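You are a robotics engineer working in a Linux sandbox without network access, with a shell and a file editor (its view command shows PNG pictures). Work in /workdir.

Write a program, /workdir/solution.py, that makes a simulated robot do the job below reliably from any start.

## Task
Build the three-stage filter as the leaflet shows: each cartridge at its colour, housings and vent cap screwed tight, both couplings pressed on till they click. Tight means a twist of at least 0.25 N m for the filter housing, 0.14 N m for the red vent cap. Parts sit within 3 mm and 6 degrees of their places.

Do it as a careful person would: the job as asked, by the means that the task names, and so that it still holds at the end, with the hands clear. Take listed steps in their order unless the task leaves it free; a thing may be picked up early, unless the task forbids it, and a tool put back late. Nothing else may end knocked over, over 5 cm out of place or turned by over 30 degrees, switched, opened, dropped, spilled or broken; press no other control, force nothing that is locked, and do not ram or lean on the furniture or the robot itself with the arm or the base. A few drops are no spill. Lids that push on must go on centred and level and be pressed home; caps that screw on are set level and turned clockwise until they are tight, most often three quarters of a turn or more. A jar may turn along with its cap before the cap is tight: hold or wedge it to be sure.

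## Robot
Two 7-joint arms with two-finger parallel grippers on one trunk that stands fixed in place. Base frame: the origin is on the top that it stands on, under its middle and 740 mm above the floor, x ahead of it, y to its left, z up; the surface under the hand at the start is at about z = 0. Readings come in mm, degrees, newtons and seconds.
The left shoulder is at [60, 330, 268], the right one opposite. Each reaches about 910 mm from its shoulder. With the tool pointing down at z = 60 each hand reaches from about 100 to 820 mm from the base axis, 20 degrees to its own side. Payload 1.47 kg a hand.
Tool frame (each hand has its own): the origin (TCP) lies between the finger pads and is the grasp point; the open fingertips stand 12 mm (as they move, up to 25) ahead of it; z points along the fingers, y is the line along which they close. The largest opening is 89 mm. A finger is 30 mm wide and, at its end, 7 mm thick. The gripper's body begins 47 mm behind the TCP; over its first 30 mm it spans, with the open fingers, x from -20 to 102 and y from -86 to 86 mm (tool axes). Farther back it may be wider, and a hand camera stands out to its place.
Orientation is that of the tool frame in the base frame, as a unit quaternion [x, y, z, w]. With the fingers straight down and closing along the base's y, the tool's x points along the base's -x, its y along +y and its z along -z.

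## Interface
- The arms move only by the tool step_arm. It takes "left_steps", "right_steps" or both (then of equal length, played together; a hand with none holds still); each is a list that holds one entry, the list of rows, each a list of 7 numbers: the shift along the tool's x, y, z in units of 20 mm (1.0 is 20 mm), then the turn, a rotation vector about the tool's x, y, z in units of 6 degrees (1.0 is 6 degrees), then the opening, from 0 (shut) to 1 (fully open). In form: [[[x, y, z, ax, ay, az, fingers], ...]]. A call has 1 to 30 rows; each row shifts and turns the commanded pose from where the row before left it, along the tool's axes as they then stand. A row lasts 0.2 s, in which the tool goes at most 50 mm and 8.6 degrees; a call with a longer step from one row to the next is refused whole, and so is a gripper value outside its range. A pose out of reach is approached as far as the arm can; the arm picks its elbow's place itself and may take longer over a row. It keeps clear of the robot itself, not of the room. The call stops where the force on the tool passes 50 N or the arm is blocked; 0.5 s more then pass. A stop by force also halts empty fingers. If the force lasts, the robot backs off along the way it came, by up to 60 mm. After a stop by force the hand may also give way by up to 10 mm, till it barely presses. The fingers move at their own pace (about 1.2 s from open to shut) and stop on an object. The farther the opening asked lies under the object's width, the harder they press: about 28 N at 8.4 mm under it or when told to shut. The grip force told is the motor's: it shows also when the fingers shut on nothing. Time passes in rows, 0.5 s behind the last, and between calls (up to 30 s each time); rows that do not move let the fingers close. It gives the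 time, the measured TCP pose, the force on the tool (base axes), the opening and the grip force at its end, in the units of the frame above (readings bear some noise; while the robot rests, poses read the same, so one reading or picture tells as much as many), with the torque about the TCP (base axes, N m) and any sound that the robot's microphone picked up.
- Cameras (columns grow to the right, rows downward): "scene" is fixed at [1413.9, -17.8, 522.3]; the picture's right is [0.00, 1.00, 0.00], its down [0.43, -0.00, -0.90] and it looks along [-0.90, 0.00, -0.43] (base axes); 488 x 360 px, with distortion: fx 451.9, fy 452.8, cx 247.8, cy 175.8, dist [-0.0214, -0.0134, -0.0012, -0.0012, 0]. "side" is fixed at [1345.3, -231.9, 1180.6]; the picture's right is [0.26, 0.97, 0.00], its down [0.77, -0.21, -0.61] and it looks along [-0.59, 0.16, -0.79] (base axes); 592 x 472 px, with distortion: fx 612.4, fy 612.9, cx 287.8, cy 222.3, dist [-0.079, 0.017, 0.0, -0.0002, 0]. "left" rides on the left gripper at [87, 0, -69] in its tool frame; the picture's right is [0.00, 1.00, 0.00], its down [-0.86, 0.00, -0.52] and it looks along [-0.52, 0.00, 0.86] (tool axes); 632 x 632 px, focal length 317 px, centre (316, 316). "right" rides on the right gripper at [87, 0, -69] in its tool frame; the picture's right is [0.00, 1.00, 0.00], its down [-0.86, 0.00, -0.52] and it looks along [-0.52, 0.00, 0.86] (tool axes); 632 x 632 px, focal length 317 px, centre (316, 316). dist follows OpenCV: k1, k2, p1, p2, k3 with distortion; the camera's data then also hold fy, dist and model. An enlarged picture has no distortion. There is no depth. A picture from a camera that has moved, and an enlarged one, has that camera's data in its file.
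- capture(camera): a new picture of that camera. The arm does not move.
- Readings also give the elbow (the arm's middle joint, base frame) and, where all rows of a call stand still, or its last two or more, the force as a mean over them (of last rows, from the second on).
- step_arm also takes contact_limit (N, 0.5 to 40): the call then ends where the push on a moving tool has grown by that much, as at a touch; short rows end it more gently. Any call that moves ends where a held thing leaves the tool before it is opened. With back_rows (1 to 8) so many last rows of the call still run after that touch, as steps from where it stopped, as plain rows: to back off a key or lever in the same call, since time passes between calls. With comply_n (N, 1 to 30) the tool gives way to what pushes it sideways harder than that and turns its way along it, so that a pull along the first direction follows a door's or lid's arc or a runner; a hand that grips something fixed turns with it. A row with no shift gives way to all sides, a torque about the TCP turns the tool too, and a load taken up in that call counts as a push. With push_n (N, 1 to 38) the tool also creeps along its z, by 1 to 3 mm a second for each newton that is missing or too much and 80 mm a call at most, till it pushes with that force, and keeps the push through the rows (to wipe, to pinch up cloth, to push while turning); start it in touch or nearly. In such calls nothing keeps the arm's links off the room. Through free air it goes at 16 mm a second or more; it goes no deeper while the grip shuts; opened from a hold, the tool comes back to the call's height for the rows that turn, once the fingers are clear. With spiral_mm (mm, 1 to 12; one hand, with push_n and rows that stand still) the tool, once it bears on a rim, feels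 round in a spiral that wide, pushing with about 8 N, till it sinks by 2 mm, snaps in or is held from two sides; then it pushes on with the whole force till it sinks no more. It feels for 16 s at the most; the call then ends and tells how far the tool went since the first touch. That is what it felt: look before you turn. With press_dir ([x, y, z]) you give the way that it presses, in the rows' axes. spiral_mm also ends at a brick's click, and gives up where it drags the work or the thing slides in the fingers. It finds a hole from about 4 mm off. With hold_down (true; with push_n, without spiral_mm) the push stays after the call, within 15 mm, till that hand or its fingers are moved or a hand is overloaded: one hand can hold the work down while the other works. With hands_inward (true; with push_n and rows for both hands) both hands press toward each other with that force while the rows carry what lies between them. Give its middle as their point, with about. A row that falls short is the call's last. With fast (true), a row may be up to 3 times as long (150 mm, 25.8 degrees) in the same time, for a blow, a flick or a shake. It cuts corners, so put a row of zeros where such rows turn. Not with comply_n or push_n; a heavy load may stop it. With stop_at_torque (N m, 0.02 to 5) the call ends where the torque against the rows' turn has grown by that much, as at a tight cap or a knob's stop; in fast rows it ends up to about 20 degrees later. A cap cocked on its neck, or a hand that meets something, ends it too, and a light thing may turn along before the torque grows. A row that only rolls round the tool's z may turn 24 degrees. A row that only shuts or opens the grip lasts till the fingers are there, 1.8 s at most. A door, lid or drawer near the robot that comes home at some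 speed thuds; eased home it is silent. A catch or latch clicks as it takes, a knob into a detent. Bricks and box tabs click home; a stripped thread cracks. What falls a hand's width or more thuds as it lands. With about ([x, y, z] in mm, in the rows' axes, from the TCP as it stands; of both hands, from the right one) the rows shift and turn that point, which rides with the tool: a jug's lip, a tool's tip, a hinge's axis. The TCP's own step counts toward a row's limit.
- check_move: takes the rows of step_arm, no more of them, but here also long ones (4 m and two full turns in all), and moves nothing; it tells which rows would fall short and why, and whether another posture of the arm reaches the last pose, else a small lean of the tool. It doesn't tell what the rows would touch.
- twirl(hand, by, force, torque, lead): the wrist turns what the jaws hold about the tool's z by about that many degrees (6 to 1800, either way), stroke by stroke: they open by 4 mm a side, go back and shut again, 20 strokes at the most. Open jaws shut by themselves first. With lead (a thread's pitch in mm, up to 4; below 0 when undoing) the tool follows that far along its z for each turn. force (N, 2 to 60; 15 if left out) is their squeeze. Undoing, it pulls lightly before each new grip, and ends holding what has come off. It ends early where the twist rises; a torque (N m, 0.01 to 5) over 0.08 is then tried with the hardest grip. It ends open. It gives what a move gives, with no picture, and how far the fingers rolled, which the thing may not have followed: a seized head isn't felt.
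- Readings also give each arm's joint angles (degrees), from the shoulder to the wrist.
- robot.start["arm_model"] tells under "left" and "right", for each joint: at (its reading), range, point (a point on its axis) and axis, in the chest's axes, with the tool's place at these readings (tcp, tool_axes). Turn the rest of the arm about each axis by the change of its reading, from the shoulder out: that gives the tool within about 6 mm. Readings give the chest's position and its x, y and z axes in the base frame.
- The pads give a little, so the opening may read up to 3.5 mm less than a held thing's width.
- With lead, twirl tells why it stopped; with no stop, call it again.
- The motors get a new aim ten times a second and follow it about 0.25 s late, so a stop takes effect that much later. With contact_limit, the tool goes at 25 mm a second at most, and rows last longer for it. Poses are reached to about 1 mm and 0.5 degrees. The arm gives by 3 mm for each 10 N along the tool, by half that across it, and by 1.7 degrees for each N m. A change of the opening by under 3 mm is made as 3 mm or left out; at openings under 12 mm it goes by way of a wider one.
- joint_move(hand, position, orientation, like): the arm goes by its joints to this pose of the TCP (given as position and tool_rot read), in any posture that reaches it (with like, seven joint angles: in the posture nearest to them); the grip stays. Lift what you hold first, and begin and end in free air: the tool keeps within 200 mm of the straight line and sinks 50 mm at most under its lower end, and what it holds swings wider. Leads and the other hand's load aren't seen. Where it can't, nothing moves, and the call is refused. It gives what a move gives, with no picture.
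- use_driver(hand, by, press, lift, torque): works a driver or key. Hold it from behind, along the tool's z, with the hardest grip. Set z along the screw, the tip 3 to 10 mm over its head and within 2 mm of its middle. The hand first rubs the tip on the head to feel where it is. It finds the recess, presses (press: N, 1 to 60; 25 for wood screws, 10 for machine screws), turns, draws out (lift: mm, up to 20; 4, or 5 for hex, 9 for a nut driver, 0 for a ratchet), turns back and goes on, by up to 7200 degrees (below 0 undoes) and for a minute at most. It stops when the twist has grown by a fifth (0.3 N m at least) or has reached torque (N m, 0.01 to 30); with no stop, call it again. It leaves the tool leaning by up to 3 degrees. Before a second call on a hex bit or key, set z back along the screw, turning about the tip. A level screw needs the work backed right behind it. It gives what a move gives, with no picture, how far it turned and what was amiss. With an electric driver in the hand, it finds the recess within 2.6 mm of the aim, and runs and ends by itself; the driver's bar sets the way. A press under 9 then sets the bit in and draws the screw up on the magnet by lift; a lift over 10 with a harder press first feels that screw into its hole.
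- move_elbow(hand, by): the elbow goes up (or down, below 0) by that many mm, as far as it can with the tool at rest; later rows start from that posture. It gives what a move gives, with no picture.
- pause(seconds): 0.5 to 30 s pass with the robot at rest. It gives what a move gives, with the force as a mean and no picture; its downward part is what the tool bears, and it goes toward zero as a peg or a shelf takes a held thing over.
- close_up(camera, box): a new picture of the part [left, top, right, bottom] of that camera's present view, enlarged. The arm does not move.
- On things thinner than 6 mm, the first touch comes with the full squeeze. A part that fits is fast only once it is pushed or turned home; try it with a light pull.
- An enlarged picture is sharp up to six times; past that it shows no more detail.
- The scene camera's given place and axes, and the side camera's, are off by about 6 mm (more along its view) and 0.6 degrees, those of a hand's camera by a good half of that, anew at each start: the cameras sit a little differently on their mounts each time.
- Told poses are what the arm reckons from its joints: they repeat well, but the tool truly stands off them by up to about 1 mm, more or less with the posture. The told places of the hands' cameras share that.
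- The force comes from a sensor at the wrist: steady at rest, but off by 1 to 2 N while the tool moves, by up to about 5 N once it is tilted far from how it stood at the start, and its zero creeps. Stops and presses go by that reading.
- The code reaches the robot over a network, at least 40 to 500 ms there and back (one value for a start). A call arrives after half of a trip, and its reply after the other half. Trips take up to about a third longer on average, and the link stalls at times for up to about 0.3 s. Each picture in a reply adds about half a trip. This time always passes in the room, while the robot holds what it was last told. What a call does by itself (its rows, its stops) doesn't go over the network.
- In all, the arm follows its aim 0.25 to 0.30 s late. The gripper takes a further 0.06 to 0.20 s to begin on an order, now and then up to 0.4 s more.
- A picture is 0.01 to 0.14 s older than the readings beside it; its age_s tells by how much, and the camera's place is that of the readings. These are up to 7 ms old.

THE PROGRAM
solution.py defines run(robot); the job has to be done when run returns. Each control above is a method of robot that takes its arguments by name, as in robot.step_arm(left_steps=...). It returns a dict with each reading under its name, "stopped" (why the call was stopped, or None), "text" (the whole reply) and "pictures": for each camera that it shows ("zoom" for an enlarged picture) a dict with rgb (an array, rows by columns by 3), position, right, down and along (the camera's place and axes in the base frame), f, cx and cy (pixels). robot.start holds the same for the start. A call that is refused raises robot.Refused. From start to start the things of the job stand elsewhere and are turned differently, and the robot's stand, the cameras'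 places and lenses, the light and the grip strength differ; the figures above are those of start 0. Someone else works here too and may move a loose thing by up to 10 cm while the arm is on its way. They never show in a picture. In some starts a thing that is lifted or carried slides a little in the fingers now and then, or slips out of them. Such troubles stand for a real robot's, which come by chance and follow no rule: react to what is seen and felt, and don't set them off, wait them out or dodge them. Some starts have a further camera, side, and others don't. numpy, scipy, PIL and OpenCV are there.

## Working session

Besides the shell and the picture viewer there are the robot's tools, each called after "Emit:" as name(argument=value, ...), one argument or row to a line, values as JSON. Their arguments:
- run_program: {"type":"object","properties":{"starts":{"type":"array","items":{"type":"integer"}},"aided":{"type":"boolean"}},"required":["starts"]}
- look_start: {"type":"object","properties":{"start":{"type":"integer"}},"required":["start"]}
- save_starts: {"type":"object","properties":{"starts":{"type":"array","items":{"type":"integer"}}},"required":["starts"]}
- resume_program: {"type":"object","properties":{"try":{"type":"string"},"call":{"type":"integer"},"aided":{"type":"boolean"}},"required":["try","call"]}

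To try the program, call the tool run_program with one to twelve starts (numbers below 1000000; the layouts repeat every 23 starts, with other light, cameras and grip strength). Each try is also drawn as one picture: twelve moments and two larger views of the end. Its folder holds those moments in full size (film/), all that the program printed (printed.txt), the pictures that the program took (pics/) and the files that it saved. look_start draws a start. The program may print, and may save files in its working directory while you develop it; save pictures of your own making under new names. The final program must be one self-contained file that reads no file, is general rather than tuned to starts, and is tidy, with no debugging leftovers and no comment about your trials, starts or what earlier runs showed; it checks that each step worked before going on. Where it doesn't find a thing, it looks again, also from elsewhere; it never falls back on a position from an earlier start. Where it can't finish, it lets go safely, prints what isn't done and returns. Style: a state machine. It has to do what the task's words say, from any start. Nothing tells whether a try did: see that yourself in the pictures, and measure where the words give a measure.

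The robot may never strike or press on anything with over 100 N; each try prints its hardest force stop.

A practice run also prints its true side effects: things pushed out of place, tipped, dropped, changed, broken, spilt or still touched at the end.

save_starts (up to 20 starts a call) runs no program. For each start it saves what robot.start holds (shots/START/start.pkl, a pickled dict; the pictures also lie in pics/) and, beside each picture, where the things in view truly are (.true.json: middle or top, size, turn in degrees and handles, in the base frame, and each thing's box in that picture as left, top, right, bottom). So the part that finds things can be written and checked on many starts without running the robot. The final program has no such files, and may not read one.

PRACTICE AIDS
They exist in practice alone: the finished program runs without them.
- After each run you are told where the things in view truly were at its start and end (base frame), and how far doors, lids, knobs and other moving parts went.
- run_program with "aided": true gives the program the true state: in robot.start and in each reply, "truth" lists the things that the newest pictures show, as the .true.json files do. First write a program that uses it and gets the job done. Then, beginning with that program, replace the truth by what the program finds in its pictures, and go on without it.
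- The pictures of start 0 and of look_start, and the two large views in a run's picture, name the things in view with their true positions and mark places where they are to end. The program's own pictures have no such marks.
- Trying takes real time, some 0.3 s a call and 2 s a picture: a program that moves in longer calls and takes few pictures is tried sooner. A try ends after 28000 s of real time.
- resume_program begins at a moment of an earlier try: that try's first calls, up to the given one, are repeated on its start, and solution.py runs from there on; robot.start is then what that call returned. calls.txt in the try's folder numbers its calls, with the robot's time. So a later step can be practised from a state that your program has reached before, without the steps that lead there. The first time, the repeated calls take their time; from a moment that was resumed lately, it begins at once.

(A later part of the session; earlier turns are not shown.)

```bash
cd /workdir && cat src/h_job.py
```

```text
# ---------------------------------------------------------------- the job

SURVEY = [((300, 190, 590), (90, 170, 0)), ((470, 230, 590), (450, 200, 0)),
          ((640, 230, 540), (800, 180, 0)), ((420, 500, 560), (430, 430, 0))]
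UNKNOWN = box(WORLD, [230, -900, 0], [1200, 900, 290])
CLUTTER = box(WORLD, [-300, -900, 0], [1200, 900, 62])
FEELERS = [np.zeros(3)] + [r * heading(a) for r, step in ((1.2, 60), (2.4, 45)) for a in range(0, 360, step)]
MOST_SETBACKS = 4


class Job:
    """The state machine. Each state is a method that returns the next one."""

    def __init__(self, robot):
        readings = dict(robot.start)
        self.arms = [Arm(robot, side, readings) for side in ("left", "right")]
        self.scene = Scene()
        self.planner = Planner(self.scene, self.arms)
        self.views, self.is_calibrated, self.setbacks = [], False, 0
        self.part = self.seat = self.transfer = self.stop = self.in_hand = None

    def run(self):
        state = self.raise_arms
        while state:
            try:
                state = state()
            except Setback as setback:
                print(f"{state.__name__}: {setback}")
                self.setbacks += 1
                state = self.recover if self.setbacks < MOST_SETBACKS + 4 else self.finish

    # ---- shared moves

    def obstacles(self):
        """What a travelling arm keeps away from: also the layer in which loose things may have been moved."""
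        solids = self.scene.solids(self.part if self.in_hand else None)
        return solids + [CLUTTER if self.scene.leaflet.pose else UNKNOWN]

    def start(self, reach, what):
        """Takes an arm to the first pose of a reach, with the other arm out of its way."""
        if not reach:
            raise Setback(f"no arm can {what}")
        self.arm = arm = reach.arm
        other = self.planner.other(arm)
        last = arm.linkage.follow(reach.posture, reach.poses[-1])[0]
        parking = self.planner.parking(other, np.vstack([np.linspace(arm.joints, reach.posture, 6), last]))
        if parking is not None:
            other.travel(parking, self.obstacles() + arm.linkage.solids(arm.joints))
        arm.travel(reach.posture, self.obstacles() + other.linkage.solids(other.joints))
        if not self.in_hand and abs(arm.opening - reach.opening) > 2:
            arm.jaws(reach.opening)
        return arm

    def find_again(self, views, errors):
        """Corrects the part's pose; if it isn't there any more, it counts as missing."""
        if not self.scene.measure(self.part, views, errors, (8, 4, 2, 1.2)):
            self.part.put(None)
            raise Setback(f"the {self.part.kind.name} is gone")

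    def come_down(self, pose, gap=8.0):
        """Lowers the hand to a pose, feeling for what shouldn't be there."""
        arm = self.arm
        arm.go(Pose(pose.at + UP * (arm.aim.at[2] - pose.at[2]), pose.axes), 10.0)
        arm.settle(pose.shifted(UP * gap), 5.0, contact_limit=6)
        arm.go(pose, 2.0, contact_limit=6)

    def take(self, low, high):
        """Shuts the fingers on the part and lifts it."""
        arm, part = self.arm, self.part
        arm.jaws(0)
        if not low < arm.opening < high:
            raise Setback(f"the fingers didn't get the {part.kind.name}")
        self.in_hand, part.seat, part.is_inspected = arm.pose.inverse().then(part.pose), None, False
        balls = part.kind.balls()
        arm.load = np.c_[self.in_hand.place(balls[:, :3]), balls[:, 3]]
        arm.rise(HOVER, 8.0)

    def measure_in_hand(self):
        """Corrects the held part's pose if it has slid or turned between the fingers."""
        arm, part = self.arm, self.part
        view = arm.look(arm.pose.place(self.in_hand.at), part.kind.height + 2 * part.kind.radius + 40)
        part.put(arm.pose.then(self.in_hand))
        if arm.is_empty:
            raise Setback(f"the {part.kind.name} has slipped out")
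        to_base = np.kron(np.eye(2), arm.pose.axes.T)
        if part.kind is RING:
            self.scene.measure(part, [view], np.diag([2, 1.5, 2, 6, 6, 0.1]) @ to_base, (8, 4, 2, 1.2))
        else:
            along = [np.r_[5 * part.pose.axes[:, 2], 0, 0, 0]]
            in_plane = (np.diag([3, 0, 3, 0, 5, 0]) @ to_base)[::2]
            self.scene.measure_slide(part, view, [along, in_plane[:2], in_plane])
        self.in_hand = arm.pose.inverse().then(part.pose)

    def carrying_to(self, goal):
        """The tool's pose, near its present one, that puts the held part's axis on a goal's."""
        now = self.arm.pose.then(self.in_hand)
        swing = turn_onto(now.axes[:, 2], goal.axes[:, 2])
        return self.arm.pose.turned(swing, now.at).shifted(goal.at - now.at)

    def let_go(self, opening, height):
        arm = self.arm
        self.part.put(arm.pose.then(self.in_hand))
        arm.jaws(opening)
        self.in_hand, arm.load = None, np.zeros((0, 4))
        arm.rise(height)

    # ---- states that get to know the scene

    def raise_arms(self):
        for arm in self.arms:
            arm.rise(max(330 - arm.pose.at[2], 0))
            out = level(arm.pose.at - arm.linkage.shoulder)
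            arm.go(Pose(level(arm.linkage.shoulder) + unit(out) * min(length(out), 450) + UP * 420, arm.pose.axes))
        return self.survey

    def survey(self):
        self.views = []
        for arm in self.arms:
            mirror = np.array([1, np.sign(arm.linkage.shoulder[1]), 1])
            for eye, target in SURVEY:
                options = [(0.0, [viewing(eye * mirror, target * mirror, -90)])]
                reach = self.planner.either_arm(options, hand_balls(FULL_OPENING), self.obstacles(), FULL_OPENING, [arm])
                if reach:
                    self.views.append(self.start(reach, "survey the table").look())
        scene = self.scene
        if not self.is_calibrated:
            scene.find(scene.manifold, self.views)
            if not scene.manifold.pose:
                raise Setback("the manifold isn't to be seen")
            self.fit_manifold(MANIFOLD.figures, [10, 6, 4])
        for thing in scene.things[1:]:
            if not thing.seat:
                thing.put(None)
                thing.is_inspected = False
        scene.find_missing(self.views)
        if not scene.leaflet.pose:
            raise Setback("the leaflet isn't to be seen")
        return self.look_further if self.is_calibrated else self.calibrate

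    def fit_manifold(self, figures, reaches):
        """Corrects the manifold's pose and the arms' biases, so that all views agree."""
        manifold = self.scene.manifold
        self.scene.screen(self.views, manifold)
        manifold.put(adjust(figures, manifold.pose, self.views, freedom(shift=10, spin=2), reaches,
                            [arm.bias for arm in self.arms]))

    def calibrate(self):
        scene = self.scene
        for arm, spot in itertools.product(self.arms, NIPPLES.values()):
            target, views = scene.manifold.pose.place([*spot, 45]), []
            for distance in (230, 170):
                reach = self.planner.viewpoint(target, distance, scene.manifold, views, [arm])
                if reach:
                    views.append(self.start(reach, "look at the manifold").look(target, 160))
            self.views += views
        self.fit_manifold(MANIFOLD.figures, [8, 5])
        self.fit_manifold(FITTINGS, [3, 2, 1.2, 0.8])
        self.is_calibrated = True
        for thing in scene.things[1:]:
            if thing.pose and not scene.measure(thing, self.views, freedom(shift=6, spin=3), (8, 4)):
                thing.put(None)
        scene.find_missing(self.views)
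        return self.look_further

    def look_further(self):
        """Looks over the table from other places as long as a thing is missing."""
        known = np.array([thing.pose.at for thing in self.scene.things if thing.pose])
        low, high = known.min(0), known.max(0)
        for target in grid(np.linspace(low[0], high[0], 4), np.linspace(low[1], high[1], 3), [20.0]):
            if not self.scene.missing():
                break
            reach = self.planner.viewpoint(target, 380)
            if reach:
                self.views.append(self.start(reach, "look further").look())
                self.scene.find_missing(self.views[-2:])
        if self.scene.missing():
            raise Setback("not found: " + ", ".join(thing.kind.name for thing in self.scene.missing()))
        return self.choose

    def inspect(self):
        """Finds out from close by how the part rests."""
        part, scene, views = self.part, self.scene, []
        target = part.pose.at
        for _ in range(2):
            reach = self.planner.viewpoint(target, 240, part, views)
            views.append(self.start(reach, f"look at the {part.kind.name}").look(target, 300))
        scene.find(part, views, box(Pose(level(target), np.eye(3)), [-130, -130, 0], [130, 130, 0]))
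        if not part.pose:
            raise Setback(f"the {part.kind.name} is gone")
        self.find_again(views, freedom(shift=3, spin=5))
        if part.kind is HOUSING or part.kind in CARTRIDGES.values():
            self.tell_ends_apart(views)
        part.is_inspected = True
        return self.choose

    def tell_ends_apart(self, views):
        """Turns round the pose of a part whose outline is alike at both ends, unless its upper end is the plain one."""
        part, kind = self.part, self.part.kind
        if is_lying(part.pose):
            reach = self.planner.viewpoint(part.pose.at, 230, part, slant=42, axis=part.pose.axes[:, 2])
            views = views + [self.start(reach, f"look at the {kind.name}'s end").look(part.pose.at, 200)]
            self.scene.screen(views, part)
        side = np.sign(part.pose.local(views[-1].camera().at)[2])
        end = part.pose.backed(-side * kind.height / 2)
        if (unevenness(views[-1], end, 0.7 * kind.radius) > 0.08) == (side > 0):
            part.put(Pose(part.pose.at, part.pose.axes * [1, -1, -1]))
        self.find_again(views, freedom(shift=2, spin=3))

    # ---- states that build

    def open_seats(self):
        """The seats of the first step that isn't done."""
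        done = [part.seat for part in self.scene.parts if part.is_home]
        steps = ([seat for seat in step if seat not in done] for step in ASSEMBLY)
        return next(filter(None, steps), [])

    def choose(self):
        seats, scene = self.open_seats(), self.scene
        if not seats or self.setbacks > MOST_SETBACKS:
            return self.withdraw
        if scene.missing() or not self.is_calibrated:
            return self.survey
        for self.part in scene.parts:
            if self.part.seat and not self.part.is_home:
                return self.fasten
        pairs = [(part, seat) for seat in seats for part in scene.parts if part.kind is seat.kind and not part.seat]
        if seats[0].kind is RING:
            self.part, self.seat = min(pairs, key=lambda pair: scene.is_flat_on_peg(pair[0]))
            return self.tip_ring if scene.is_flat_on_peg(self.part) else self.fetch_ring
        for self.part, _ in pairs:
            if not self.part.is_inspected:
                return self.inspect
        plan = self.planner.next_transfer(pairs)
        if not plan:
            return self.roll_closer
        self.part, self.seat, self.transfer = plan
        return self.fetch

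    def roll_closer(self):
        part = self.part
        part.is_inspected = False
        reach = is_lying(part.pose) and self.planner.rolling(part)
        arm = self.start(reach, f"reach the {part.kind.name}")
        touch, end = reach.poses[-2:]
        self.come_down(touch.shifted(6 * UP))
        if arm.glide(touch.shifted(-5 * UP), 0.7, contact_limit=1.5):
            arm.glide(arm.aim.shifted(end.at - touch.at), 2.0, push_n=4, press_dir=(-UP @ touch.axes).tolist())
            part.put(part.pose.shifted((end.at - touch.at) / 2))
        arm.aim = arm.pose
        arm.rise(50, 4.0)
        self.setbacks += 1
        return self.choose

    def fetch(self):
        part, hold, pick = self.part, self.transfer.hold, self.transfer.pick
        arm = self.start(pick, f"take the {part.kind.name}")
        planned = Pose(part.pose.at, pick.poses[-1].axes @ hold.tool.axes.T)
        part.put(planned)
        view = arm.look(planned.at, part.kind.height + 100)
        if not self.scene.measure(part, [view], freedom(shift=3, spin=5)):
            raise Setback(f"the {part.kind.name} isn't where it was")
        self.come_down(part.pose.then(planned.inverse().then(pick.poses[-1])))
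        self.take(hold.width - 5, hold.width + 3)
        self.stop = self.transfer.stop
        return self.set_aside if self.stop else self.set_on_seat

    def hold_now(self):
        return Hold(self.in_hand.inverse(), self.arm.opening, 0)

    def set_aside(self):
        part, stop = self.part, self.stop
        reach = self.planner.place(self.arm, part, spins(stop), self.hold_now(), HOVER)
        arm = self.start(reach, f"put the {part.kind.name} down")
        self.measure_in_hand()
        tool = self.carrying_to(stop)
        arm.go(tool.shifted(UP * 5), 8.0, contact_limit=5)
        arm.glide(tool.shifted(-1.5 * UP), 0.5, contact_limit=1.5)
        self.let_go(reach.opening + 4, HOVER)
        part.put(stop)
        return self.choose

    def set_on_seat(self):
        part, seat = self.part, self.seat
        reach = self.planner.mounting(self.arm, part, seat, self.hold_now())
        arm = self.start(reach, f"mount the {part.kind.name}")
        self.measure_in_hand()
        resting = self.carrying_to(self.scene.seat_pose(seat, seat.rests))
        height = seat.meets - seat.rests
        enough = min(height / 2, 4)
        arm.go(resting.shifted(UP * (height + 30)), 8.0)
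        for feeler in FEELERS:
            arm.settle(resting.shifted(feeler + UP * (height + 4)), 4.0, contact_limit=4)
            arm.glide(resting.shifted(feeler - 3 * UP), 1.2, contact_limit=3)
            height = arm.pose.at[2] - resting.at[2]
            if height < enough:
                break
            arm.rise(3)
        else:
            raise Setback(f"the {part.kind.name} doesn't go onto its seat")
        self.let_go(reach.opening, seat.meets - seat.rests + 40)
        part.seat = seat
        return self.fasten

    def tip_ring(self):
        ring = self.part
        reach = self.planner.tip(ring)
        arm = self.start(reach, "tip a ring up")
        planned = ring.pose.at
        self.find_again([arm.look(planned, 140)], freedom(shift=4))
        pinch, rolled, shifted = (pose.shifted(ring.pose.at - planned) for pose in reach.poses[-3:])
        self.come_down(pinch, 12.0)
        arm.jaws(52)
        arm.go(rolled, 2.5)
        arm.go(shifted, 2.0)
        arm.jaws(64)
        arm.rise(HOVER, 8.0)
        toward = unit(level(shifted.at - rolled.at))
        ring.put(Pose(ring.pose.at + 11 * toward, turn(np.cross(UP, toward), RING_LEAN)))
        return self.fetch_ring

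    def fetch_ring(self):
        ring = self.part
        reach = self.planner.pick_ring(ring)
        arm = self.start(reach, "take the ring")
        planned = reach.poses[-1]
        toward = unit(level(ring.pose.at - planned.at))
        self.find_again([arm.look(ring.pose.at, 140)], freedom(shift=4, lift=0.7, lean=6))
        if self.scene.is_flat_on_peg(ring):
            raise Setback("the ring doesn't lean on its peg")
        tool = Pose(level(ring.pose.at) - RING_WALL * toward + UP * planned.at[2], planned.axes)
        self.come_down(tool.shifted(3 * UP), 14.0)
        arm.glide(tool.shifted(-UP), 0.25, contact_limit=0.8)
        self.take(4, 16)
        return self.set_ring

    def set_ring(self):
        ring, seat, arm = self.part, self.seat, self.arm
        self.measure_in_hand()
        reach = self.planner.mounting_ring(arm, ring, seat, self.hold_now())
        self.start(reach, "mount the ring")
        self.measure_in_hand()
        goal = self.scene.seat_pose(seat, BOSS_TOP + 2.5)
        tool = self.carrying_to(goal)
        # The hand leans outward, so that the finger inside the ring gets past the spigot.
        outward = unit(level(tool.at - goal.at))
        lean = np.clip(RING_LEAN + 1 - angle(tool.axes[:, 2], -UP), 0, 6)
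        tool = tool.turned(turn(np.cross(UP, outward), lean), goal.at)
        arm.go(tool.shifted(UP * 40), 8.0)
        arm.settle(tool.shifted(UP * 26), 4.0)
        for offset in (0.3, 1.1, 1.9):
            arm.go(Pose(level(tool.at) + offset * outward + UP * (arm.aim.at[2] + 2), tool.axes))
            arm.glide(tool.shifted(offset * outward - 4 * UP), 0.8, contact_limit=1.5)
            if arm.pose.at[2] < tool.at[2] + 5:
                break
        self.let_go(reach.opening, HOVER)
        ring.seat = seat
        return self.check

    def fasten(self):
        kind = self.part.kind
        if kind is RING:
            return self.press_ring
        if kind in (CAP, HOUSING):
            return self.screw_tight
        return self.press_coupling if kind in COUPLINGS.values() else self.check

    def press_ring(self):
        ring, seat = self.part, self.part.seat
        yaws = bearing(ring.pose.axes[:, 2]) + np.array([0, 180, 30, 210, -30, 150])
        reach = self.planner.over_seat(ring, seat.ends + 2, 50, 50, yaws=yaws)
        arm = self.start(reach, "press the ring down")
        tool = reach.poses[-1]
        self.come_down(tool.shifted(UP * 18))
        arm.glide(tool.shifted(-0.5 * UP), 1.0, contact_limit=12)
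        arm.rise(HOVER)
        return self.check

    def screw_tight(self):
        part, seat = self.part, self.part.seat
        width = 2 * part.kind.radius
        depth, squeeze, torque, lead = (13, 15, 0.2, 1) if part.kind is CAP else (22, 20, 0.4, 3)
        tips = seat.rests + part.kind.height / 2 - depth
        reach = self.planner.over_seat(part, tips, width, width + 14, [-25, -50, -75, -25, 25, 50, 75])
        arm = self.start(reach, f"screw the {part.kind.name} on")
        self.come_down(reach.poses[-8])
        for _ in range(6):
            reply = arm.call("twirl", hand=arm.side, by=360, force=squeeze, torque=torque, lead=lead)
            if reply["stopped"]:
                break
        arm.aim = arm.pose
        arm.jaws(width + 14)
        arm.rise(HOVER)
        if "rose to the torque" not in (reply["stopped"] or ""):
            raise Setback(f"the {part.kind.name} didn't get tight")
        return self.check

    def press_coupling(self):
        """Starts the coupling upright, held by its sleeve; then, held crosswise by its collar, presses it home."""
        part, seat = self.part, self.part.seat
        reach = self.planner.over_seat(part, seat.ends - 17, 25, 38, [30, 60, 90])
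        arm = self.start(reach, f"press the {part.kind.name} on")
        by_sleeve = reach.poses[-4].shifted(UP * (seat.rests - seat.ends))
        self.come_down(by_sleeve)
        arm.has_clicked = False
        sunk = self.push(12)
        if not arm.has_clicked:
            by_collar = reach.poses[-1].shifted(UP * (seat.rests - seat.ends - sunk + 18.5))
            arm.go(Pose(by_collar.at, by_sleeve.axes), 5.0)
            arm.settle(by_collar, 10.0)
            self.push(42)
        arm.rise(HOVER)
        if not arm.has_clicked:
            return self.check
        part.put(self.scene.seat_pose(seat, seat.ends))
        part.is_home, self.setbacks = True, 0
        return self.choose

    def push(self, force):
        """Grips, pushes down until there is a click or that force, eases off and lets go. Returns the way made."""
        arm = self.arm
        zero, top, opening = arm.force, arm.pose.at[2], arm.asked
        arm.jaws(0)
        for _ in range(45):
            load = arm.force - zero
            if arm.has_clicked or load[2] > force or top - arm.pose.at[2] > 14:
                break
            arm.go(arm.aim.shifted(np.clip(0.2 * level(load), -0.8, 0.8) - 1.5 * UP))
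        sunk = top - arm.pose.at[2]
        for _ in range(12):
            load = arm.force - zero
            if load[2] < 2.5:
                break
            arm.go(arm.aim.shifted(0.2 * level(load) + min(0.35 * load[2], 6) * UP))
        arm.jaws(opening)
        return sunk

    def check(self):
        """Looks whether the part is home on its seat; in doubt, from a second side as well."""
        part, seat, views = self.part, self.part.seat, []
        home, resting = (self.scene.seat_pose(seat, height) for height in (seat.ends, seat.rests))
        errors = freedom(shift=1.5, lift=5, lean=10) if part.kind is RING else freedom(shift=0.3, lift=8, lean=0.5)
        while len(views) < 2 and not part.is_home:
            part.put(home)
            reach = self.planner.viewpoint(home.at, 200, part, views, slant=30 if part.kind is RING else 45)
            views.append(self.start(reach, f"look at the {part.kind.name}").look(home.at, part.kind.height + 100))
            is_there = self.scene.measure(part, views, errors, (6, 3, 2, 1.2), [resting])
            miss = part.pose.at - home.at
            part.is_home = is_there and max(miss[2], length(miss[:2])) < 2.2 and angle(part.pose.axes[:, 2], UP) < 5.5
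        if not is_there:
            part.seat = None
            part.put(None)
            raise Setback(f"the {part.kind.name} isn't on its seat")
        self.setbacks = 0 if part.is_home else self.setbacks + 1
        if part.is_home:
            part.put(home)
        return self.choose

    # ---- states that go on after a setback, or end the job

    def recover(self):
        """Gets the hand off whatever it met."""
        arm, part = self.arm, self.part
        arm.aim = arm.pose
        if self.in_hand:
            part.put(arm.pose.then(self.in_hand))
        if part and not part.seat:
            part.is_inspected = False
        if arm.is_empty or not self.in_hand:
            self.in_hand, arm.load = None, np.zeros((0, 4))
            if arm.asked < arm.opening + 2:
                arm.jaws(arm.opening + 10)
        arm.glide(arm.aim.shifted(UP * np.clip(240 - arm.pose.at[2], 20, HOVER)), 5.0, contact_limit=15)
        if not self.in_hand:
            return self.choose
        if self.setbacks > MOST_SETBACKS + 1:
            return self.let_down
        return self.set_ring if part.kind is RING else self.put_back

    def put_back(self):
        for spot in self.planner.free_spots(self.part):
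            for self.stop in self.planner.stops(self.arm, self.part, spot, self.hold_now()):
                return self.set_aside
        return self.let_down

    def let_down(self):
        """Sets down what the hand holds on whatever lies under it."""
        arm = self.arm
        arm.glide(arm.pose.shifted(-arm.pose.at[2] * UP), 1.5, contact_limit=2)
        self.let_go(arm.opening + 10, HOVER)
        return self.choose

    def withdraw(self):
        """Takes the hands clear of the work."""
        for arm in self.arms:
            other = self.planner.other(arm)
            posture = min(self.planner.folded(arm), key=lambda joints: abs(joints[0]), default=arm.joints)
            arm.travel(posture, self.obstacles() + other.linkage.solids(other.joints))
        return self.finish

    def finish(self):
        done = [part.seat for part in self.scene.parts if part.is_home]
        for seat in itertools.chain(*ASSEMBLY):
            if seat not in done:
                print(f"not done: the {seat.kind.name} at {seat.spot} on the manifold")
        return None


def run(robot):
    Job(robot).run()
```

```bash
cd /workdir && cat src/g_plan.py src/e_things.py
```

```text
# ---------------------------------------------------------------- planning

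HOVER = 95.0
SIGHT = np.array([-np.sin(np.radians(15)), 0.0, np.cos(np.radians(15))])
YAWS = np.arange(0, 360, 15)
RING_LEAN = 18.0
RING_WALL = 21.8
ROLL_ANGLE = 25.0

Reach = namedtuple("Reach", "cost arm posture poses opening")
Reach.__doc__ = """A posture that an arm travels to, and the poses that it then goes through straight."""

Transfer = namedtuple("Transfer", "cost hold pick stop")
Transfer.__doc__ = """How a part is taken, and the spot where it is put down on its way, if any."""


def cheapest(plans):
    return min(filter(None, plans), key=lambda plan: plan.cost, default=None)


def descent(pose, height):
    """Poses from that height straight down to a pose."""
    return [pose.shifted(UP * z) for z in np.linspace(height, 0, int(height / 45) + 2)]


def from_above(spot, tips, opening, yaw):
    """The upright tool over a spot, with its fingertips at a height and closing along a bearing."""
    return Pose(level(spot) + UP * (tips + fingertip(opening)), frame(-UP, heading(yaw)))


def viewing(eye, target, yaw):
    """The tool's pose with its camera at the eye and the target well clear of the fingers."""
    axes = frame(target - eye, heading(yaw)) @ frame(SIGHT, [0, 1, 0]).T
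    return Pose(eye - axes @ LENS, axes)


def is_lying(pose):
    return abs(pose.axes[2, 2]) < 0.7


def spins(pose):
    """A round part's pose, spun about its axis to each side that a hand may come from, with costs."""
    axis = pose.axes[:, 2]
    if not is_lying(pose):
        return [(0.0, Pose(pose.at, frame(axis, heading(yaw)))) for yaw in YAWS]
    axes = frame(axis, np.cross(axis, UP))
    return [(abs(roll) / 25, Pose(pose.at, axes @ turn(UP, roll))) for roll in (0, -12, 12, -22, 22, -32, 32)]


def tipping(centre, toward, side):
    """Poses that pinch a ring from outside, roll it, and leave it leaning on its peg."""
    pinch = from_above(centre, PEG_TOP - 6.5, 58, bearing(side * toward))
    pivot = level(centre) + 25 * toward + (PEG_TOP - 4) * UP
    rolled = pinch.turned(turn(np.cross(UP, toward), 13), pivot).shifted(-0.4 * UP)
    return [pinch, rolled, rolled.shifted(10 * toward - 4 * UP)]


class Planner:
    def __init__(self, scene, arms):
        self.scene, self.arms = scene, arms

    def other(self, arm):
        return self.arms[1 - self.arms.index(arm)]

    @staticmethod
    def best_reach(arm, options, balls, solids, opening, near=None):
        """The cheapest of the options, each a cost with poses, that an arm can go through."""
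        hands = np.array([poses[-1].place(balls[:, :3]) for _, poses in options])
        room = clearance(hands, balls[:, 3], [s for s in solids if s is not TABLE] + PEDESTALS, 18.0)
        costs = np.array([cost for cost, _ in options]) + (18 - room) / 8
        usable = np.minimum(room, (hands[..., 2] - balls[:, 3]).min(1)) > LEAST_GAP
        best = None
        for i in np.argsort(costs):
            if best and best.cost < costs[i] + 0.6:
                break
            found = usable[i] and arm.posture_for(options[i][1], balls, solids, near)
            if found and (not best or costs[i] + found[1] < best.cost):
                best = Reach(costs[i] + found[1], arm, found[0], options[i][1], opening)
        return best

    def either_arm(self, options, balls, solids, opening, arms=None):
        return cheapest(self.best_reach(arm, options, balls, solids, opening, arm.joints)
                        for arm in arms or self.arms)

    def viewpoint(self, target, distance, thing=None, shun=(), arms=None, slant=25, axis=UP):
        """A reach from which a hand's camera sees a point: best at that slant to the axis, and from
        another side, and rolled another way, than in the views to shun."""
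        screens = MAST + PEDESTALS + [s for t in self.scene.things if t is not thing for s in t.shape]
        options = []
        for slope, yaw in itertools.product((8, 25, 40, 52), range(0, 360, 45)):
            eye = target + distance * turn(heading(yaw), slope) @ UP
            rays = target + grid([-15, 15], [-15, 15], [5]) - eye
            seen_at = min(angle(eye - target, axis), angle(target - eye, axis))
            cost = 4 * (ray_lengths(eye, rays, screens) < 1).mean() + ((seen_at - slant) / 15) ** 2
            cost += sum(max(50 - angle(eye - target, view.told.at - target), 0) / 12 for view in shun)
            for roll in (0, -70, 70, 180):
                tool = viewing(eye, target, yaw + roll)
                likeness = sum(max(120 - angle(tool.axes[:, 1], view.told.axes[:, 0]), 0) / 60 for view in shun)
                options.append((cost + likeness + abs(roll) / 200, [tool]))
        balls = hand_balls(FULL_OPENING) + [0, 0, 0, 20]
        return self.either_arm(options, balls, self.scene.solids(), FULL_OPENING, arms)

    def pick(self, arm, part, pose, hold):
        """A reach that takes a part at a pose. Where the table is in the way, the fingers reach less deep."""
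        solids = self.scene.solids(part)
        for extra, play in ((0, 16), (1, 8)):
            balls, options = np.vstack([hand_balls(hold.width), hand_balls(hold.width + play)]), []
            for cost, spun in spins(pose):
                tool = spun.then(hold.tool)
                lowest = (tool.place(balls[:, :3])[:, 2] - balls[:, 3]).min()
                back = np.clip((2 - lowest) / max(-tool.axes[2, 2], 0.1), 0, hold.spare)
                options.append((cost + extra + back / 12, descent(tool.backed(back), HOVER)))
            reach = self.best_reach(arm, options, balls, solids, hold.width + play)
            if reach:
                return reach
        return None

    def place(self, arm, part, goals, hold, height):
        """A reach that lowers a part from a height to one of the goals, each a cost with a pose."""
        options = [(cost, descent(goal.then(hold.tool), height)) for cost, goal in goals]
        balls = np.vstack([hand_balls(hold.width), hand_balls(hold.width + 10)])
        return self.best_reach(arm, options, balls, self.scene.solids(part), hold.width + 10)

    def mounting(self, arm, part, seat, hold):
        goals = spins(self.scene.seat_pose(seat, seat.rests))
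        return self.place(arm, part, goals, hold, seat.meets - seat.rests + 40)

    def holds(self, kind):
        """Each arm with each way to hold a part, and its cost."""
        return [(rank / 6, arm, hold) for rank, hold in enumerate(kind.holds) for arm in self.arms]

    def direct(self, part, pose, seat, mountings):
        """The cheapest way to take a part at a pose and mount it in one go."""
        best = None
        for i, (cost, arm, hold) in enumerate(self.holds(part.kind)):
            if best and best.cost < cost + 2:
                break
            if i not in mountings:
                mountings[i] = self.mounting(arm, part, seat, hold)
            pick = mountings[i] and self.pick(arm, part, pose, hold)
            best = cheapest([best, pick and Transfer(cost + pick.cost + mountings[i].cost, hold, pick, None)])
        return best

    def free_spots(self, part):
        """Free places among the things on the table, the handiest first."""
        known = [thing.pose.at[:2] for thing in self.scene.things if thing.pose]
        hull = cv2.convexHull(np.float32(known + [arm.linkage.shoulder[:2] for arm in self.arms]))
        cells = grid(np.arange(0, 800, 20), np.arange(-600, 600, 20), [30.0])
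        cells = cells[[cv2.pointPolygonTest(hull, tuple(cell[:2]), True) > -10 for cell in cells]]
        solids = [solid for solid in self.scene.solids(part) if solid is not TABLE] + PEDESTALS
        room = clearance(cells[:, None], np.zeros(1), solids, 130.0)
        spans = np.array([length(level(cells - arm.linkage.shoulder)) for arm in self.arms])
        costs = np.where(room > part.kind.height / 2 + 20, np.abs(spans - 450).max(0) / 5 - room, np.inf)
        spots = []
        while len(spots) < 5 and costs.min() < np.inf:
            spots.append(level(cells[costs.argmin()]))
            costs[length(cells - cells[costs.argmin()]) < 90] = np.inf
        return spots

    def stops(self, arm, part, spot, hold):
        """Poses in which an arm can put a part down at a spot: standing, or lying this way or that."""
        kind = part.kind
        choices = [spins(Pose(spot + UP * kind.height / 2, np.eye(3)))]
        if kind is not RING:
            choices += [spins(Pose(spot + UP * kind.radius, frame(heading(yaw))))[:3] for yaw in range(0, 360, 45)]
        reaches = [self.place(arm, part, goals, hold, HOVER) for goals in choices]
        reaches = sorted(filter(None, reaches), key=lambda reach: reach.cost)
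        return [reach.poses[-1].then(hold.tool.inverse()) for reach in reaches]

    def staged(self, part, pose, seat, mountings):
        """A way to take a part at a pose to a free spot, from where it can be mounted."""
        picks = [(cost, hold, self.pick(arm, part, pose, hold)) for cost, arm, hold in self.holds(part.kind)]
        picks = sorted([entry for entry in picks if entry[2]], key=lambda entry: entry[0] / 3 + entry[2].cost)
        for spot, (_, hold, pick) in itertools.product(self.free_spots(part), picks[:4]):
            for stop in self.stops(pick.arm, part, spot, hold)[:4]:
                if self.direct(part, stop, seat, mountings):
                    return Transfer(pick.cost, hold, pick, stop)
        return None

    def next_transfer(self, pairs):
        """The first of the pairs of part and seat that can be done, with its transfer."""
        for margin in (LEAFLET_MARGIN, -1.0):
            self.scene.leaflet.keep_off(margin)
            mountings = {seat: {} for _, seat in pairs}
            for is_staged, (part, seat) in itertools.product((False, True), pairs):
                plan = self.staged if is_staged else self.direct
                transfer = plan(part, part.pose, seat, mountings[seat])
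                if transfer:
                    return part, seat, transfer
        return None

    def rolling(self, part):
        """A reach that sets the fingertips on a lying part, just past its top, and rolls it toward the arm."""
        axis, radius, reaches = part.pose.axes[:, 2], part.kind.radius, []
        balls, own, solids = hand_balls(part.kind.height / 2), part.kind.balls(), self.scene.solids(part)
        for arm in self.arms:
            home = unit(level(arm.linkage.shoulder - part.pose.at))
            back = unit(home - axis * (home @ axis))
            rolled = part.pose.shifted(1.2 * radius * back + 3 * UP).place(own[:, :3])
            if back @ home < 0.5 or clearance(rolled[None], own[:, 3], solids + PEDESTALS)[0] < 0:
                continue
            touch, options = part.pose.at + radius * turn(np.cross(back, UP), ROLL_ANGLE) @ UP, []
            for tilt, side in itertools.product((50, 40, 60), (1, -1)):
                axes = frame(turn(np.cross(UP, back), tilt) @ -UP, side * axis)
                tool = Pose(touch - axes @ [-15 * np.sign(axes[2, 0]), 0, fingertip(part.kind.height / 2)], axes)
                stroke = back * 4 * radius * np.radians(ROLL_ANGLE)
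                options.append((4 * (1 - back @ home), descent(tool, 50) + [tool.shifted(stroke)]))
            reaches.append(self.best_reach(arm, options, balls, solids, part.kind.height / 2))
        return cheapest(reaches)

    def tip(self, ring):
        """A reach that tips a ring up on its peg, best along the board."""
        along = bearing(self.scene.board.pose.axes[:, 0])
        options = []
        for yaw, side in itertools.product(range(0, 360, 30), (1, -1)):
            pinch, *rest = tipping(ring.pose.at, heading(along + yaw), side)
            options.append((2.0 if yaw % 180 else 0.0, descent(pinch, HOVER) + rest))
        balls = np.vstack([hand_balls(55), hand_balls(64)])
        return self.either_arm(options, balls, self.scene.solids(ring, self.scene.board), 66)

    def pick_ring(self, ring):
        """A reach that takes a ring by its wall, where that stands highest."""
        lean = level(ring.pose.axes[:, 2])
        floor = PEG_TOP if self.scene.is_on_peg(ring) else max(ring.pose.at[2] - 2.5, 2)
        yaws = [bearing(lean)] if length(lean) > 0.1 else YAWS
        options = [(0.0, descent(from_above(ring.pose.at - RING_WALL * heading(yaw), floor, 12, yaw + flip), HOVER))
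                   for yaw in yaws for flip in (0, 180)]
        balls = np.vstack([hand_balls(12), hand_balls(24)])
        return self.either_arm(options, balls, self.scene.solids(ring, self.scene.board), 24)

    def mounting_ring(self, arm, ring, seat, hold):
        goals = spins(self.scene.seat_pose(seat, BOSS_TOP + 3))
        options = [(cost, descent(goal.then(hold.tool), HOVER)) for cost, goal in goals]
        balls = hand_balls(16)
        above = balls[:, 2] < -10
        return self.best_reach(arm, options, balls[above], self.scene.solids(ring), 16)

    def over_seat(self, part, tips, width, opening, sweep=(), yaws=YAWS):
        """A reach with the upright tool over a mounted part, from which the hand can roll through a sweep."""
        spot = self.scene.seat_pose(part.seat, 0).at
        balls = np.vstack([hand_balls(width), hand_balls(opening)])
        for lean, hover in ((0, 70), (0, 45), (1.5, 45), (3, 45)):
            reaches = []
            for arm in self.arms:
                tilt = turn(unit(np.cross(spot - arm.linkage.shoulder, UP)), lean)
                options = []
                for yaw in yaws:
                    poses = [from_above(spot, tips, width, yaw - roll).turned(tilt, spot + UP * tips)
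                             for roll in (0, *sweep)]
                    options.append((0.0, descent(poses[0], hover) + poses[1:]))
                reaches.append(self.best_reach(arm, options, balls, self.scene.solids(part), opening, arm.joints))
            if any(reaches):
                return cheapest(reaches)
        return None

    def folded(self, arm):
        """Free postures with the arm drawn in and its hand high."""
        postures = np.array([[swing, -25, 0, 65, 0, 90, 0] for swing in range(-160, 161, 20)], float)
        return postures[arm.gaps(postures, hand_balls(FULL_OPENING), self.scene.solids()) > TRAVEL_GAP]

    def parking(self, arm, busy):
        """A folded posture for an arm that clears the other one's postures; None if it may stay."""
        linkage, balls = self.other(arm).linkage, hand_balls(FULL_OPENING)
        tool, (links, radii) = linkage.tool(busy), linkage.link_balls(busy)
        points = np.concatenate([tool.at[:, None] + balls[:, :3] @ np.swapaxes(tool.axes, 1, 2), links], 1)
        postures = np.vstack([arm.joints, self.folded(arm)])
        room = np.array([clearance(points, np.r_[balls[:, 3], radii], arm.linkage.solids(joints), 90.0).min()
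                         for joints in postures])
        best = (room - length(postures - arm.joints) / 15).argmax()
        return postures[best] if best else None


# ---------------------------------------------------------------- the things of the job

Hold = namedtuple("Hold", "tool width spare")
Hold.__doc__ = """A way to hold a round part: the tool's pose in the part's frame, coming from its
x side; the width between the fingers; and how much less deep they may reach."""


def across(radius, grips):
    """Holds across a round part. A grip gives the fingers' angle to its axis (0 is from the upper
    end), where along the axis they cross it, and how far their tips reach past that point."""
    holds = []
    for slant, along, depth in grips:
        z = -turn([0, 1, 0], slant)[:, 2]
        at = along * UP + (depth - fingertip(2 * radius)) * z
        for side in (1, -1) if slant else (1,):
            holds.append(Hold(Pose(at, frame(z, [0, side, 0])), 2 * radius, max(depth - 2, 0) if slant else 0))
    return holds


def end_to_end(height):
    at = np.array([fingertip(height) - 8, 0, 0])
    return [Hold(Pose(at, frame([-1, 0, 0], side * UP)), height, 3) for side in (1, -1)]


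class Kind:
    """A sort of thing. Its figures are what shows in pictures; the key is a colour that marks a
    spot round the anchor. A round part's z runs from its middle to the end that is mounted on top."""

    def __init__(self, name, figures, key, solids=(), anchor=(0, 0, 0), spot=20.0, grain=6.0,
                 radius=0.0, height=0.0, holds=()):
        self.name, self.figures, self.key, self.anchor = name, figures, key, np.array(anchor, float)
        self.spot, self.grain, self.radius, self.height = spot, grain, radius, height
        self.solids = solids or [post(radius, -height / 2, height / 2)]
        self.holds = holds

    def balls(self):
        """A round part as balls in its own frame."""
        rim = self.radius * heading(np.arange(0, 360, 30))
        levels = np.linspace(-self.height / 2, self.height / 2, int(self.height / 20) + 2)
        return np.array([[x, y, z, 0] for x, y, _ in rim for z in levels])


def post(radius, low, high, spot=(0, 0)):
    return cylinder([*spot, low], [*spot, high], radius)


def rectangle(x, y_low, z_low, y_high, z_high):
    return [[-x, y_low, z_low], [x, y_low, z_low], [x, y_high, z_high], [-x, y_high, z_high]]


OPEN = (False, False)
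VENT = (157.0, 20.0)
NIPPLES = {"blue": (-200.0, -12.0), "green": (200.0, -12.0)}
BOSSES = {"white": (-90.0, 0.0), "black": (0.0, 0.0), "orange": (90.0, 0.0)}
BOSS_TOP = 52.0
PEGS = [(-85.0, 0.0), (0.0, 0.0), (85.0, 0.0)]
PEG_TOP = 22.0

FITTINGS = [Band("red", 36, 46, 7.75, offset=VENT), Band("brass", 46, 55, 2.75, offset=VENT)] + [
    band for colour, spot in NIPPLES.items()
    for band in (Band(colour, 36, 38.5, 12.75, offset=spot), Band("brass", 38.5, 55, 5.75, offset=spot))]
MANIFOLD = Kind(
    "manifold", [Face("light", rectangle(223, -37, 35, 37, 35), UP)] + FITTINGS, "inlet",
    [box(WORLD, [-225, -39, 0], [225, 39, 36]), box(WORLD, [-248, -12, 0], [248, 12, 9]), post(7.75, 36, 55, VENT)]
    + [solid for spot in BOSSES.values() for solid in (post(22.3, 36, BOSS_TOP, spot), post(5.75, 52, 75, spot))]
    + [solid for spot in NIPPLES.values() for solid in (post(12.75, 36, 38.5, spot), post(5.75, 36, 56, spot))],
    anchor=(*NIPPLES["blue"], 42), spot=14, grain=8)
LEAFLET = Kind(
    "leaflet", [Face("paper", rectangle(210, -97, 3, 52, 261), [0, -0.87, 0.5]),
                Face("paper", rectangle(210, -97, 2, 96, 2), [0, 0.87, -0.1])], "paper",
    [box(Pose(np.array([0, -97.0, 0]), turn([-1, 0, 0], 29.7)), [-211, -2, 0], [211, 4, 303]),
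     box(WORLD, [-211, -97, 0], [211, 97, 3]), box(WORLD, [-127, 20, 0], [127, 84, 200])], spot=40, grain=12)
BOARD = Kind(
    "seal board", [Face("wood", rectangle(125, -35, 8, 35, 8), UP)], "wood",
    [box(WORLD, [-125, -35, 0], [125, 35, 8])] + [post(20, 8, PEG_TOP, spot) for spot in PEGS],
    anchor=(0, 0, 10), spot=50, grain=8)
RING = Kind("seal ring", [Band("red", -2, 2, 29.1)], "red", spot=55, grain=5, radius=29, height=5)
CAP = Kind(
    "vent cap", [Band("red", -1.1, 9, 12.6)], "red", grain=5, radius=12.5, height=20,
    holds=across(12.5, [(0, 10, 12), (15, 4, 5), (30, 1, 0), (50, -3, 0), (90, 3, 8), (130, 6, 0)]))
HOUSING = Kind(
    "housing", [Band("blue", -57, -43.2, 28.5, (True, False)), Band("blue", 45.5, 56, 28.7, (False, True))], "blue",
    spot=60, grain=8, radius=28.5, height=114,
    holds=across(28.5, [(0, 57, 21), (45, 20, 14), (30, 32, 14), (60, 12, 14), (75, 5, 14), (90, 0, 14),
                        (105, -6, 14), (120, -12, 14), (135, -20, 14), (150, -32, 14)]))
CARTRIDGES = {
    name: Kind(f"{name} cartridge", [Band(colour, -34, 37, 17, OPEN), Band("light", 41, 42, 17.5, faces=1),
                                     Band("light", -42, -41, 17.5, faces=-1)], colour,
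               spot=30, radius=17.5, height=84,
               holds=across(17.5, [(0, 42, 28), (15, 25, 12), (30, 18, 10), (45, 10, 10), (60, 8, 10),
                                   (90, 0, 12), (125, -8, 10)]))
    for name, colour in (("orange", "orange"), ("black", "dark"), ("white", "cream"))
}
COUPLINGS = {
    name: Kind(f"{name} coupling", [Band(name, -23.5, 0, 12.5, (True, False)),
                                    Band("dark", 6.5, 23.3, 5.4, (False, True))], name,
               [post(12.5, -23.5, 0), post(10.5, 0, 7), post(6, 7, 23.5)],
               anchor=(0, 0, -12), grain=5, radius=12.5, height=47,
               holds=across(12.5, [(0, -1, 15.5), (20, -10, 4), (50, -17, 0), (35, -11, 0), (50, -8, 0),
                                   (70, -12, 4), (90, -12, 8), (110, -12, 4), (130, -7, 0)])
               + end_to_end(47) + across(5.5, [(0, 23.5, 14), (35, 14, 2), (50, 15, 3)]))
    for name in NIPPLES
}

Seat = namedtuple("Seat", "kind spot meets rests ends")
Seat.__doc__ = """A part's place on the manifold, with the heights of the part's middle
where it first meets its seat, where it rests on it, and where it is home."""

ASSEMBLY = [
    [Seat(CAP, VENT, 65, 59, 56)],
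    [Seat(RING, spot, 78, 43, 37.2) for spot in BOSSES.values()],
    [Seat(CARTRIDGES[name], spot, 117, 93, 93) for name, spot in BOSSES.items()],
    [Seat(HOUSING, spot, 192, 105, 96) for spot in BOSSES.values()],
    [Seat(COUPLINGS[name], spot, 79, 74, 62.5) for name, spot in NIPPLES.items()],
]


def search(kind, stances, views, area, most=4, tries=9000):
    """Likely poses of a thing within a box on the table, with their scores, best first.
    A stance is a height with axes."""
    found = []
    xs, ys = (np.arange(-half, half, kind.grain) for half in area.half[:2])
    cells = level(area.pose.place(grid(xs, ys, [0.0])))
    for height, group in itertools.groupby(stances, lambda stance: stance[0]):
        axes = np.array([stance[1] for stance in group])
        anchors = axes @ kind.anchor
        total, seen = 0.0, 0.3
        for view in views:
            pixels, depth = view.project(cells + UP * (height + anchors[0, 2]))
            shown = view.sees(pixels, depth)
            total, seen = total + view.read(view.map(kind.key), pixels) * shown, seen + shown
        plan = (total / seen).reshape(len(xs), len(ys))
        blob = kind.spot / kind.grain / 3
        peaks = cv2.GaussianBlur(plan, (0, 0), blob) - cv2.GaussianBlur(plan, (0, 0), 3 * blob)
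        spots = cells[np.argsort(-peaks.ravel())[:min(1500, tries // len(axes))]]
        at = (spots[:, None] - level(anchors) + UP * height).reshape(-1, 3)
        all_axes = np.tile(axes, (len(spots), 1, 1))
        scores = evidence(kind.figures, at, all_axes, views, 0.8 * kind.grain, 3)
        for _ in range(most):
            best = scores.argmax()
            found.append((scores[best], Pose(at[best], all_axes[best])))
            alike = np.abs(all_axes - all_axes[best]).max((1, 2)) < 0.7
            scores[alike & (length(at - at[best]) < kind.spot)] = -1
    found.sort(key=lambda entry: -entry[0])
    reaches = kind.grain * np.array([2, 1.2, 0.7, 0.4])
    poses = [adjust(kind.figures, pose, views, freedom(shift=reaches[0], spin=15), reaches)
             for _, pose in found[:2 * most]]
    return sorted([(score(kind, pose, views), pose) for pose in poses], key=lambda entry: -entry[0])


def score(kind, pose, views):
    return np.mean([evidence(kind.figures, pose.at[None], pose.axes[None], views, kind.grain / k, 8) for k in (2, 5)])


def turned_stances(yaws):
    return [(0.0, turn(UP, yaw)) for yaw in yaws]


def resting_stances(kind):
    """The ways in which a round part can rest on the table."""
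    standing = [(kind.height / 2, np.eye(3))]
    if kind is RING:
        return standing
    return standing + [(kind.radius, frame(heading(yaw))) for yaw in range(0, 360, 20)]
```

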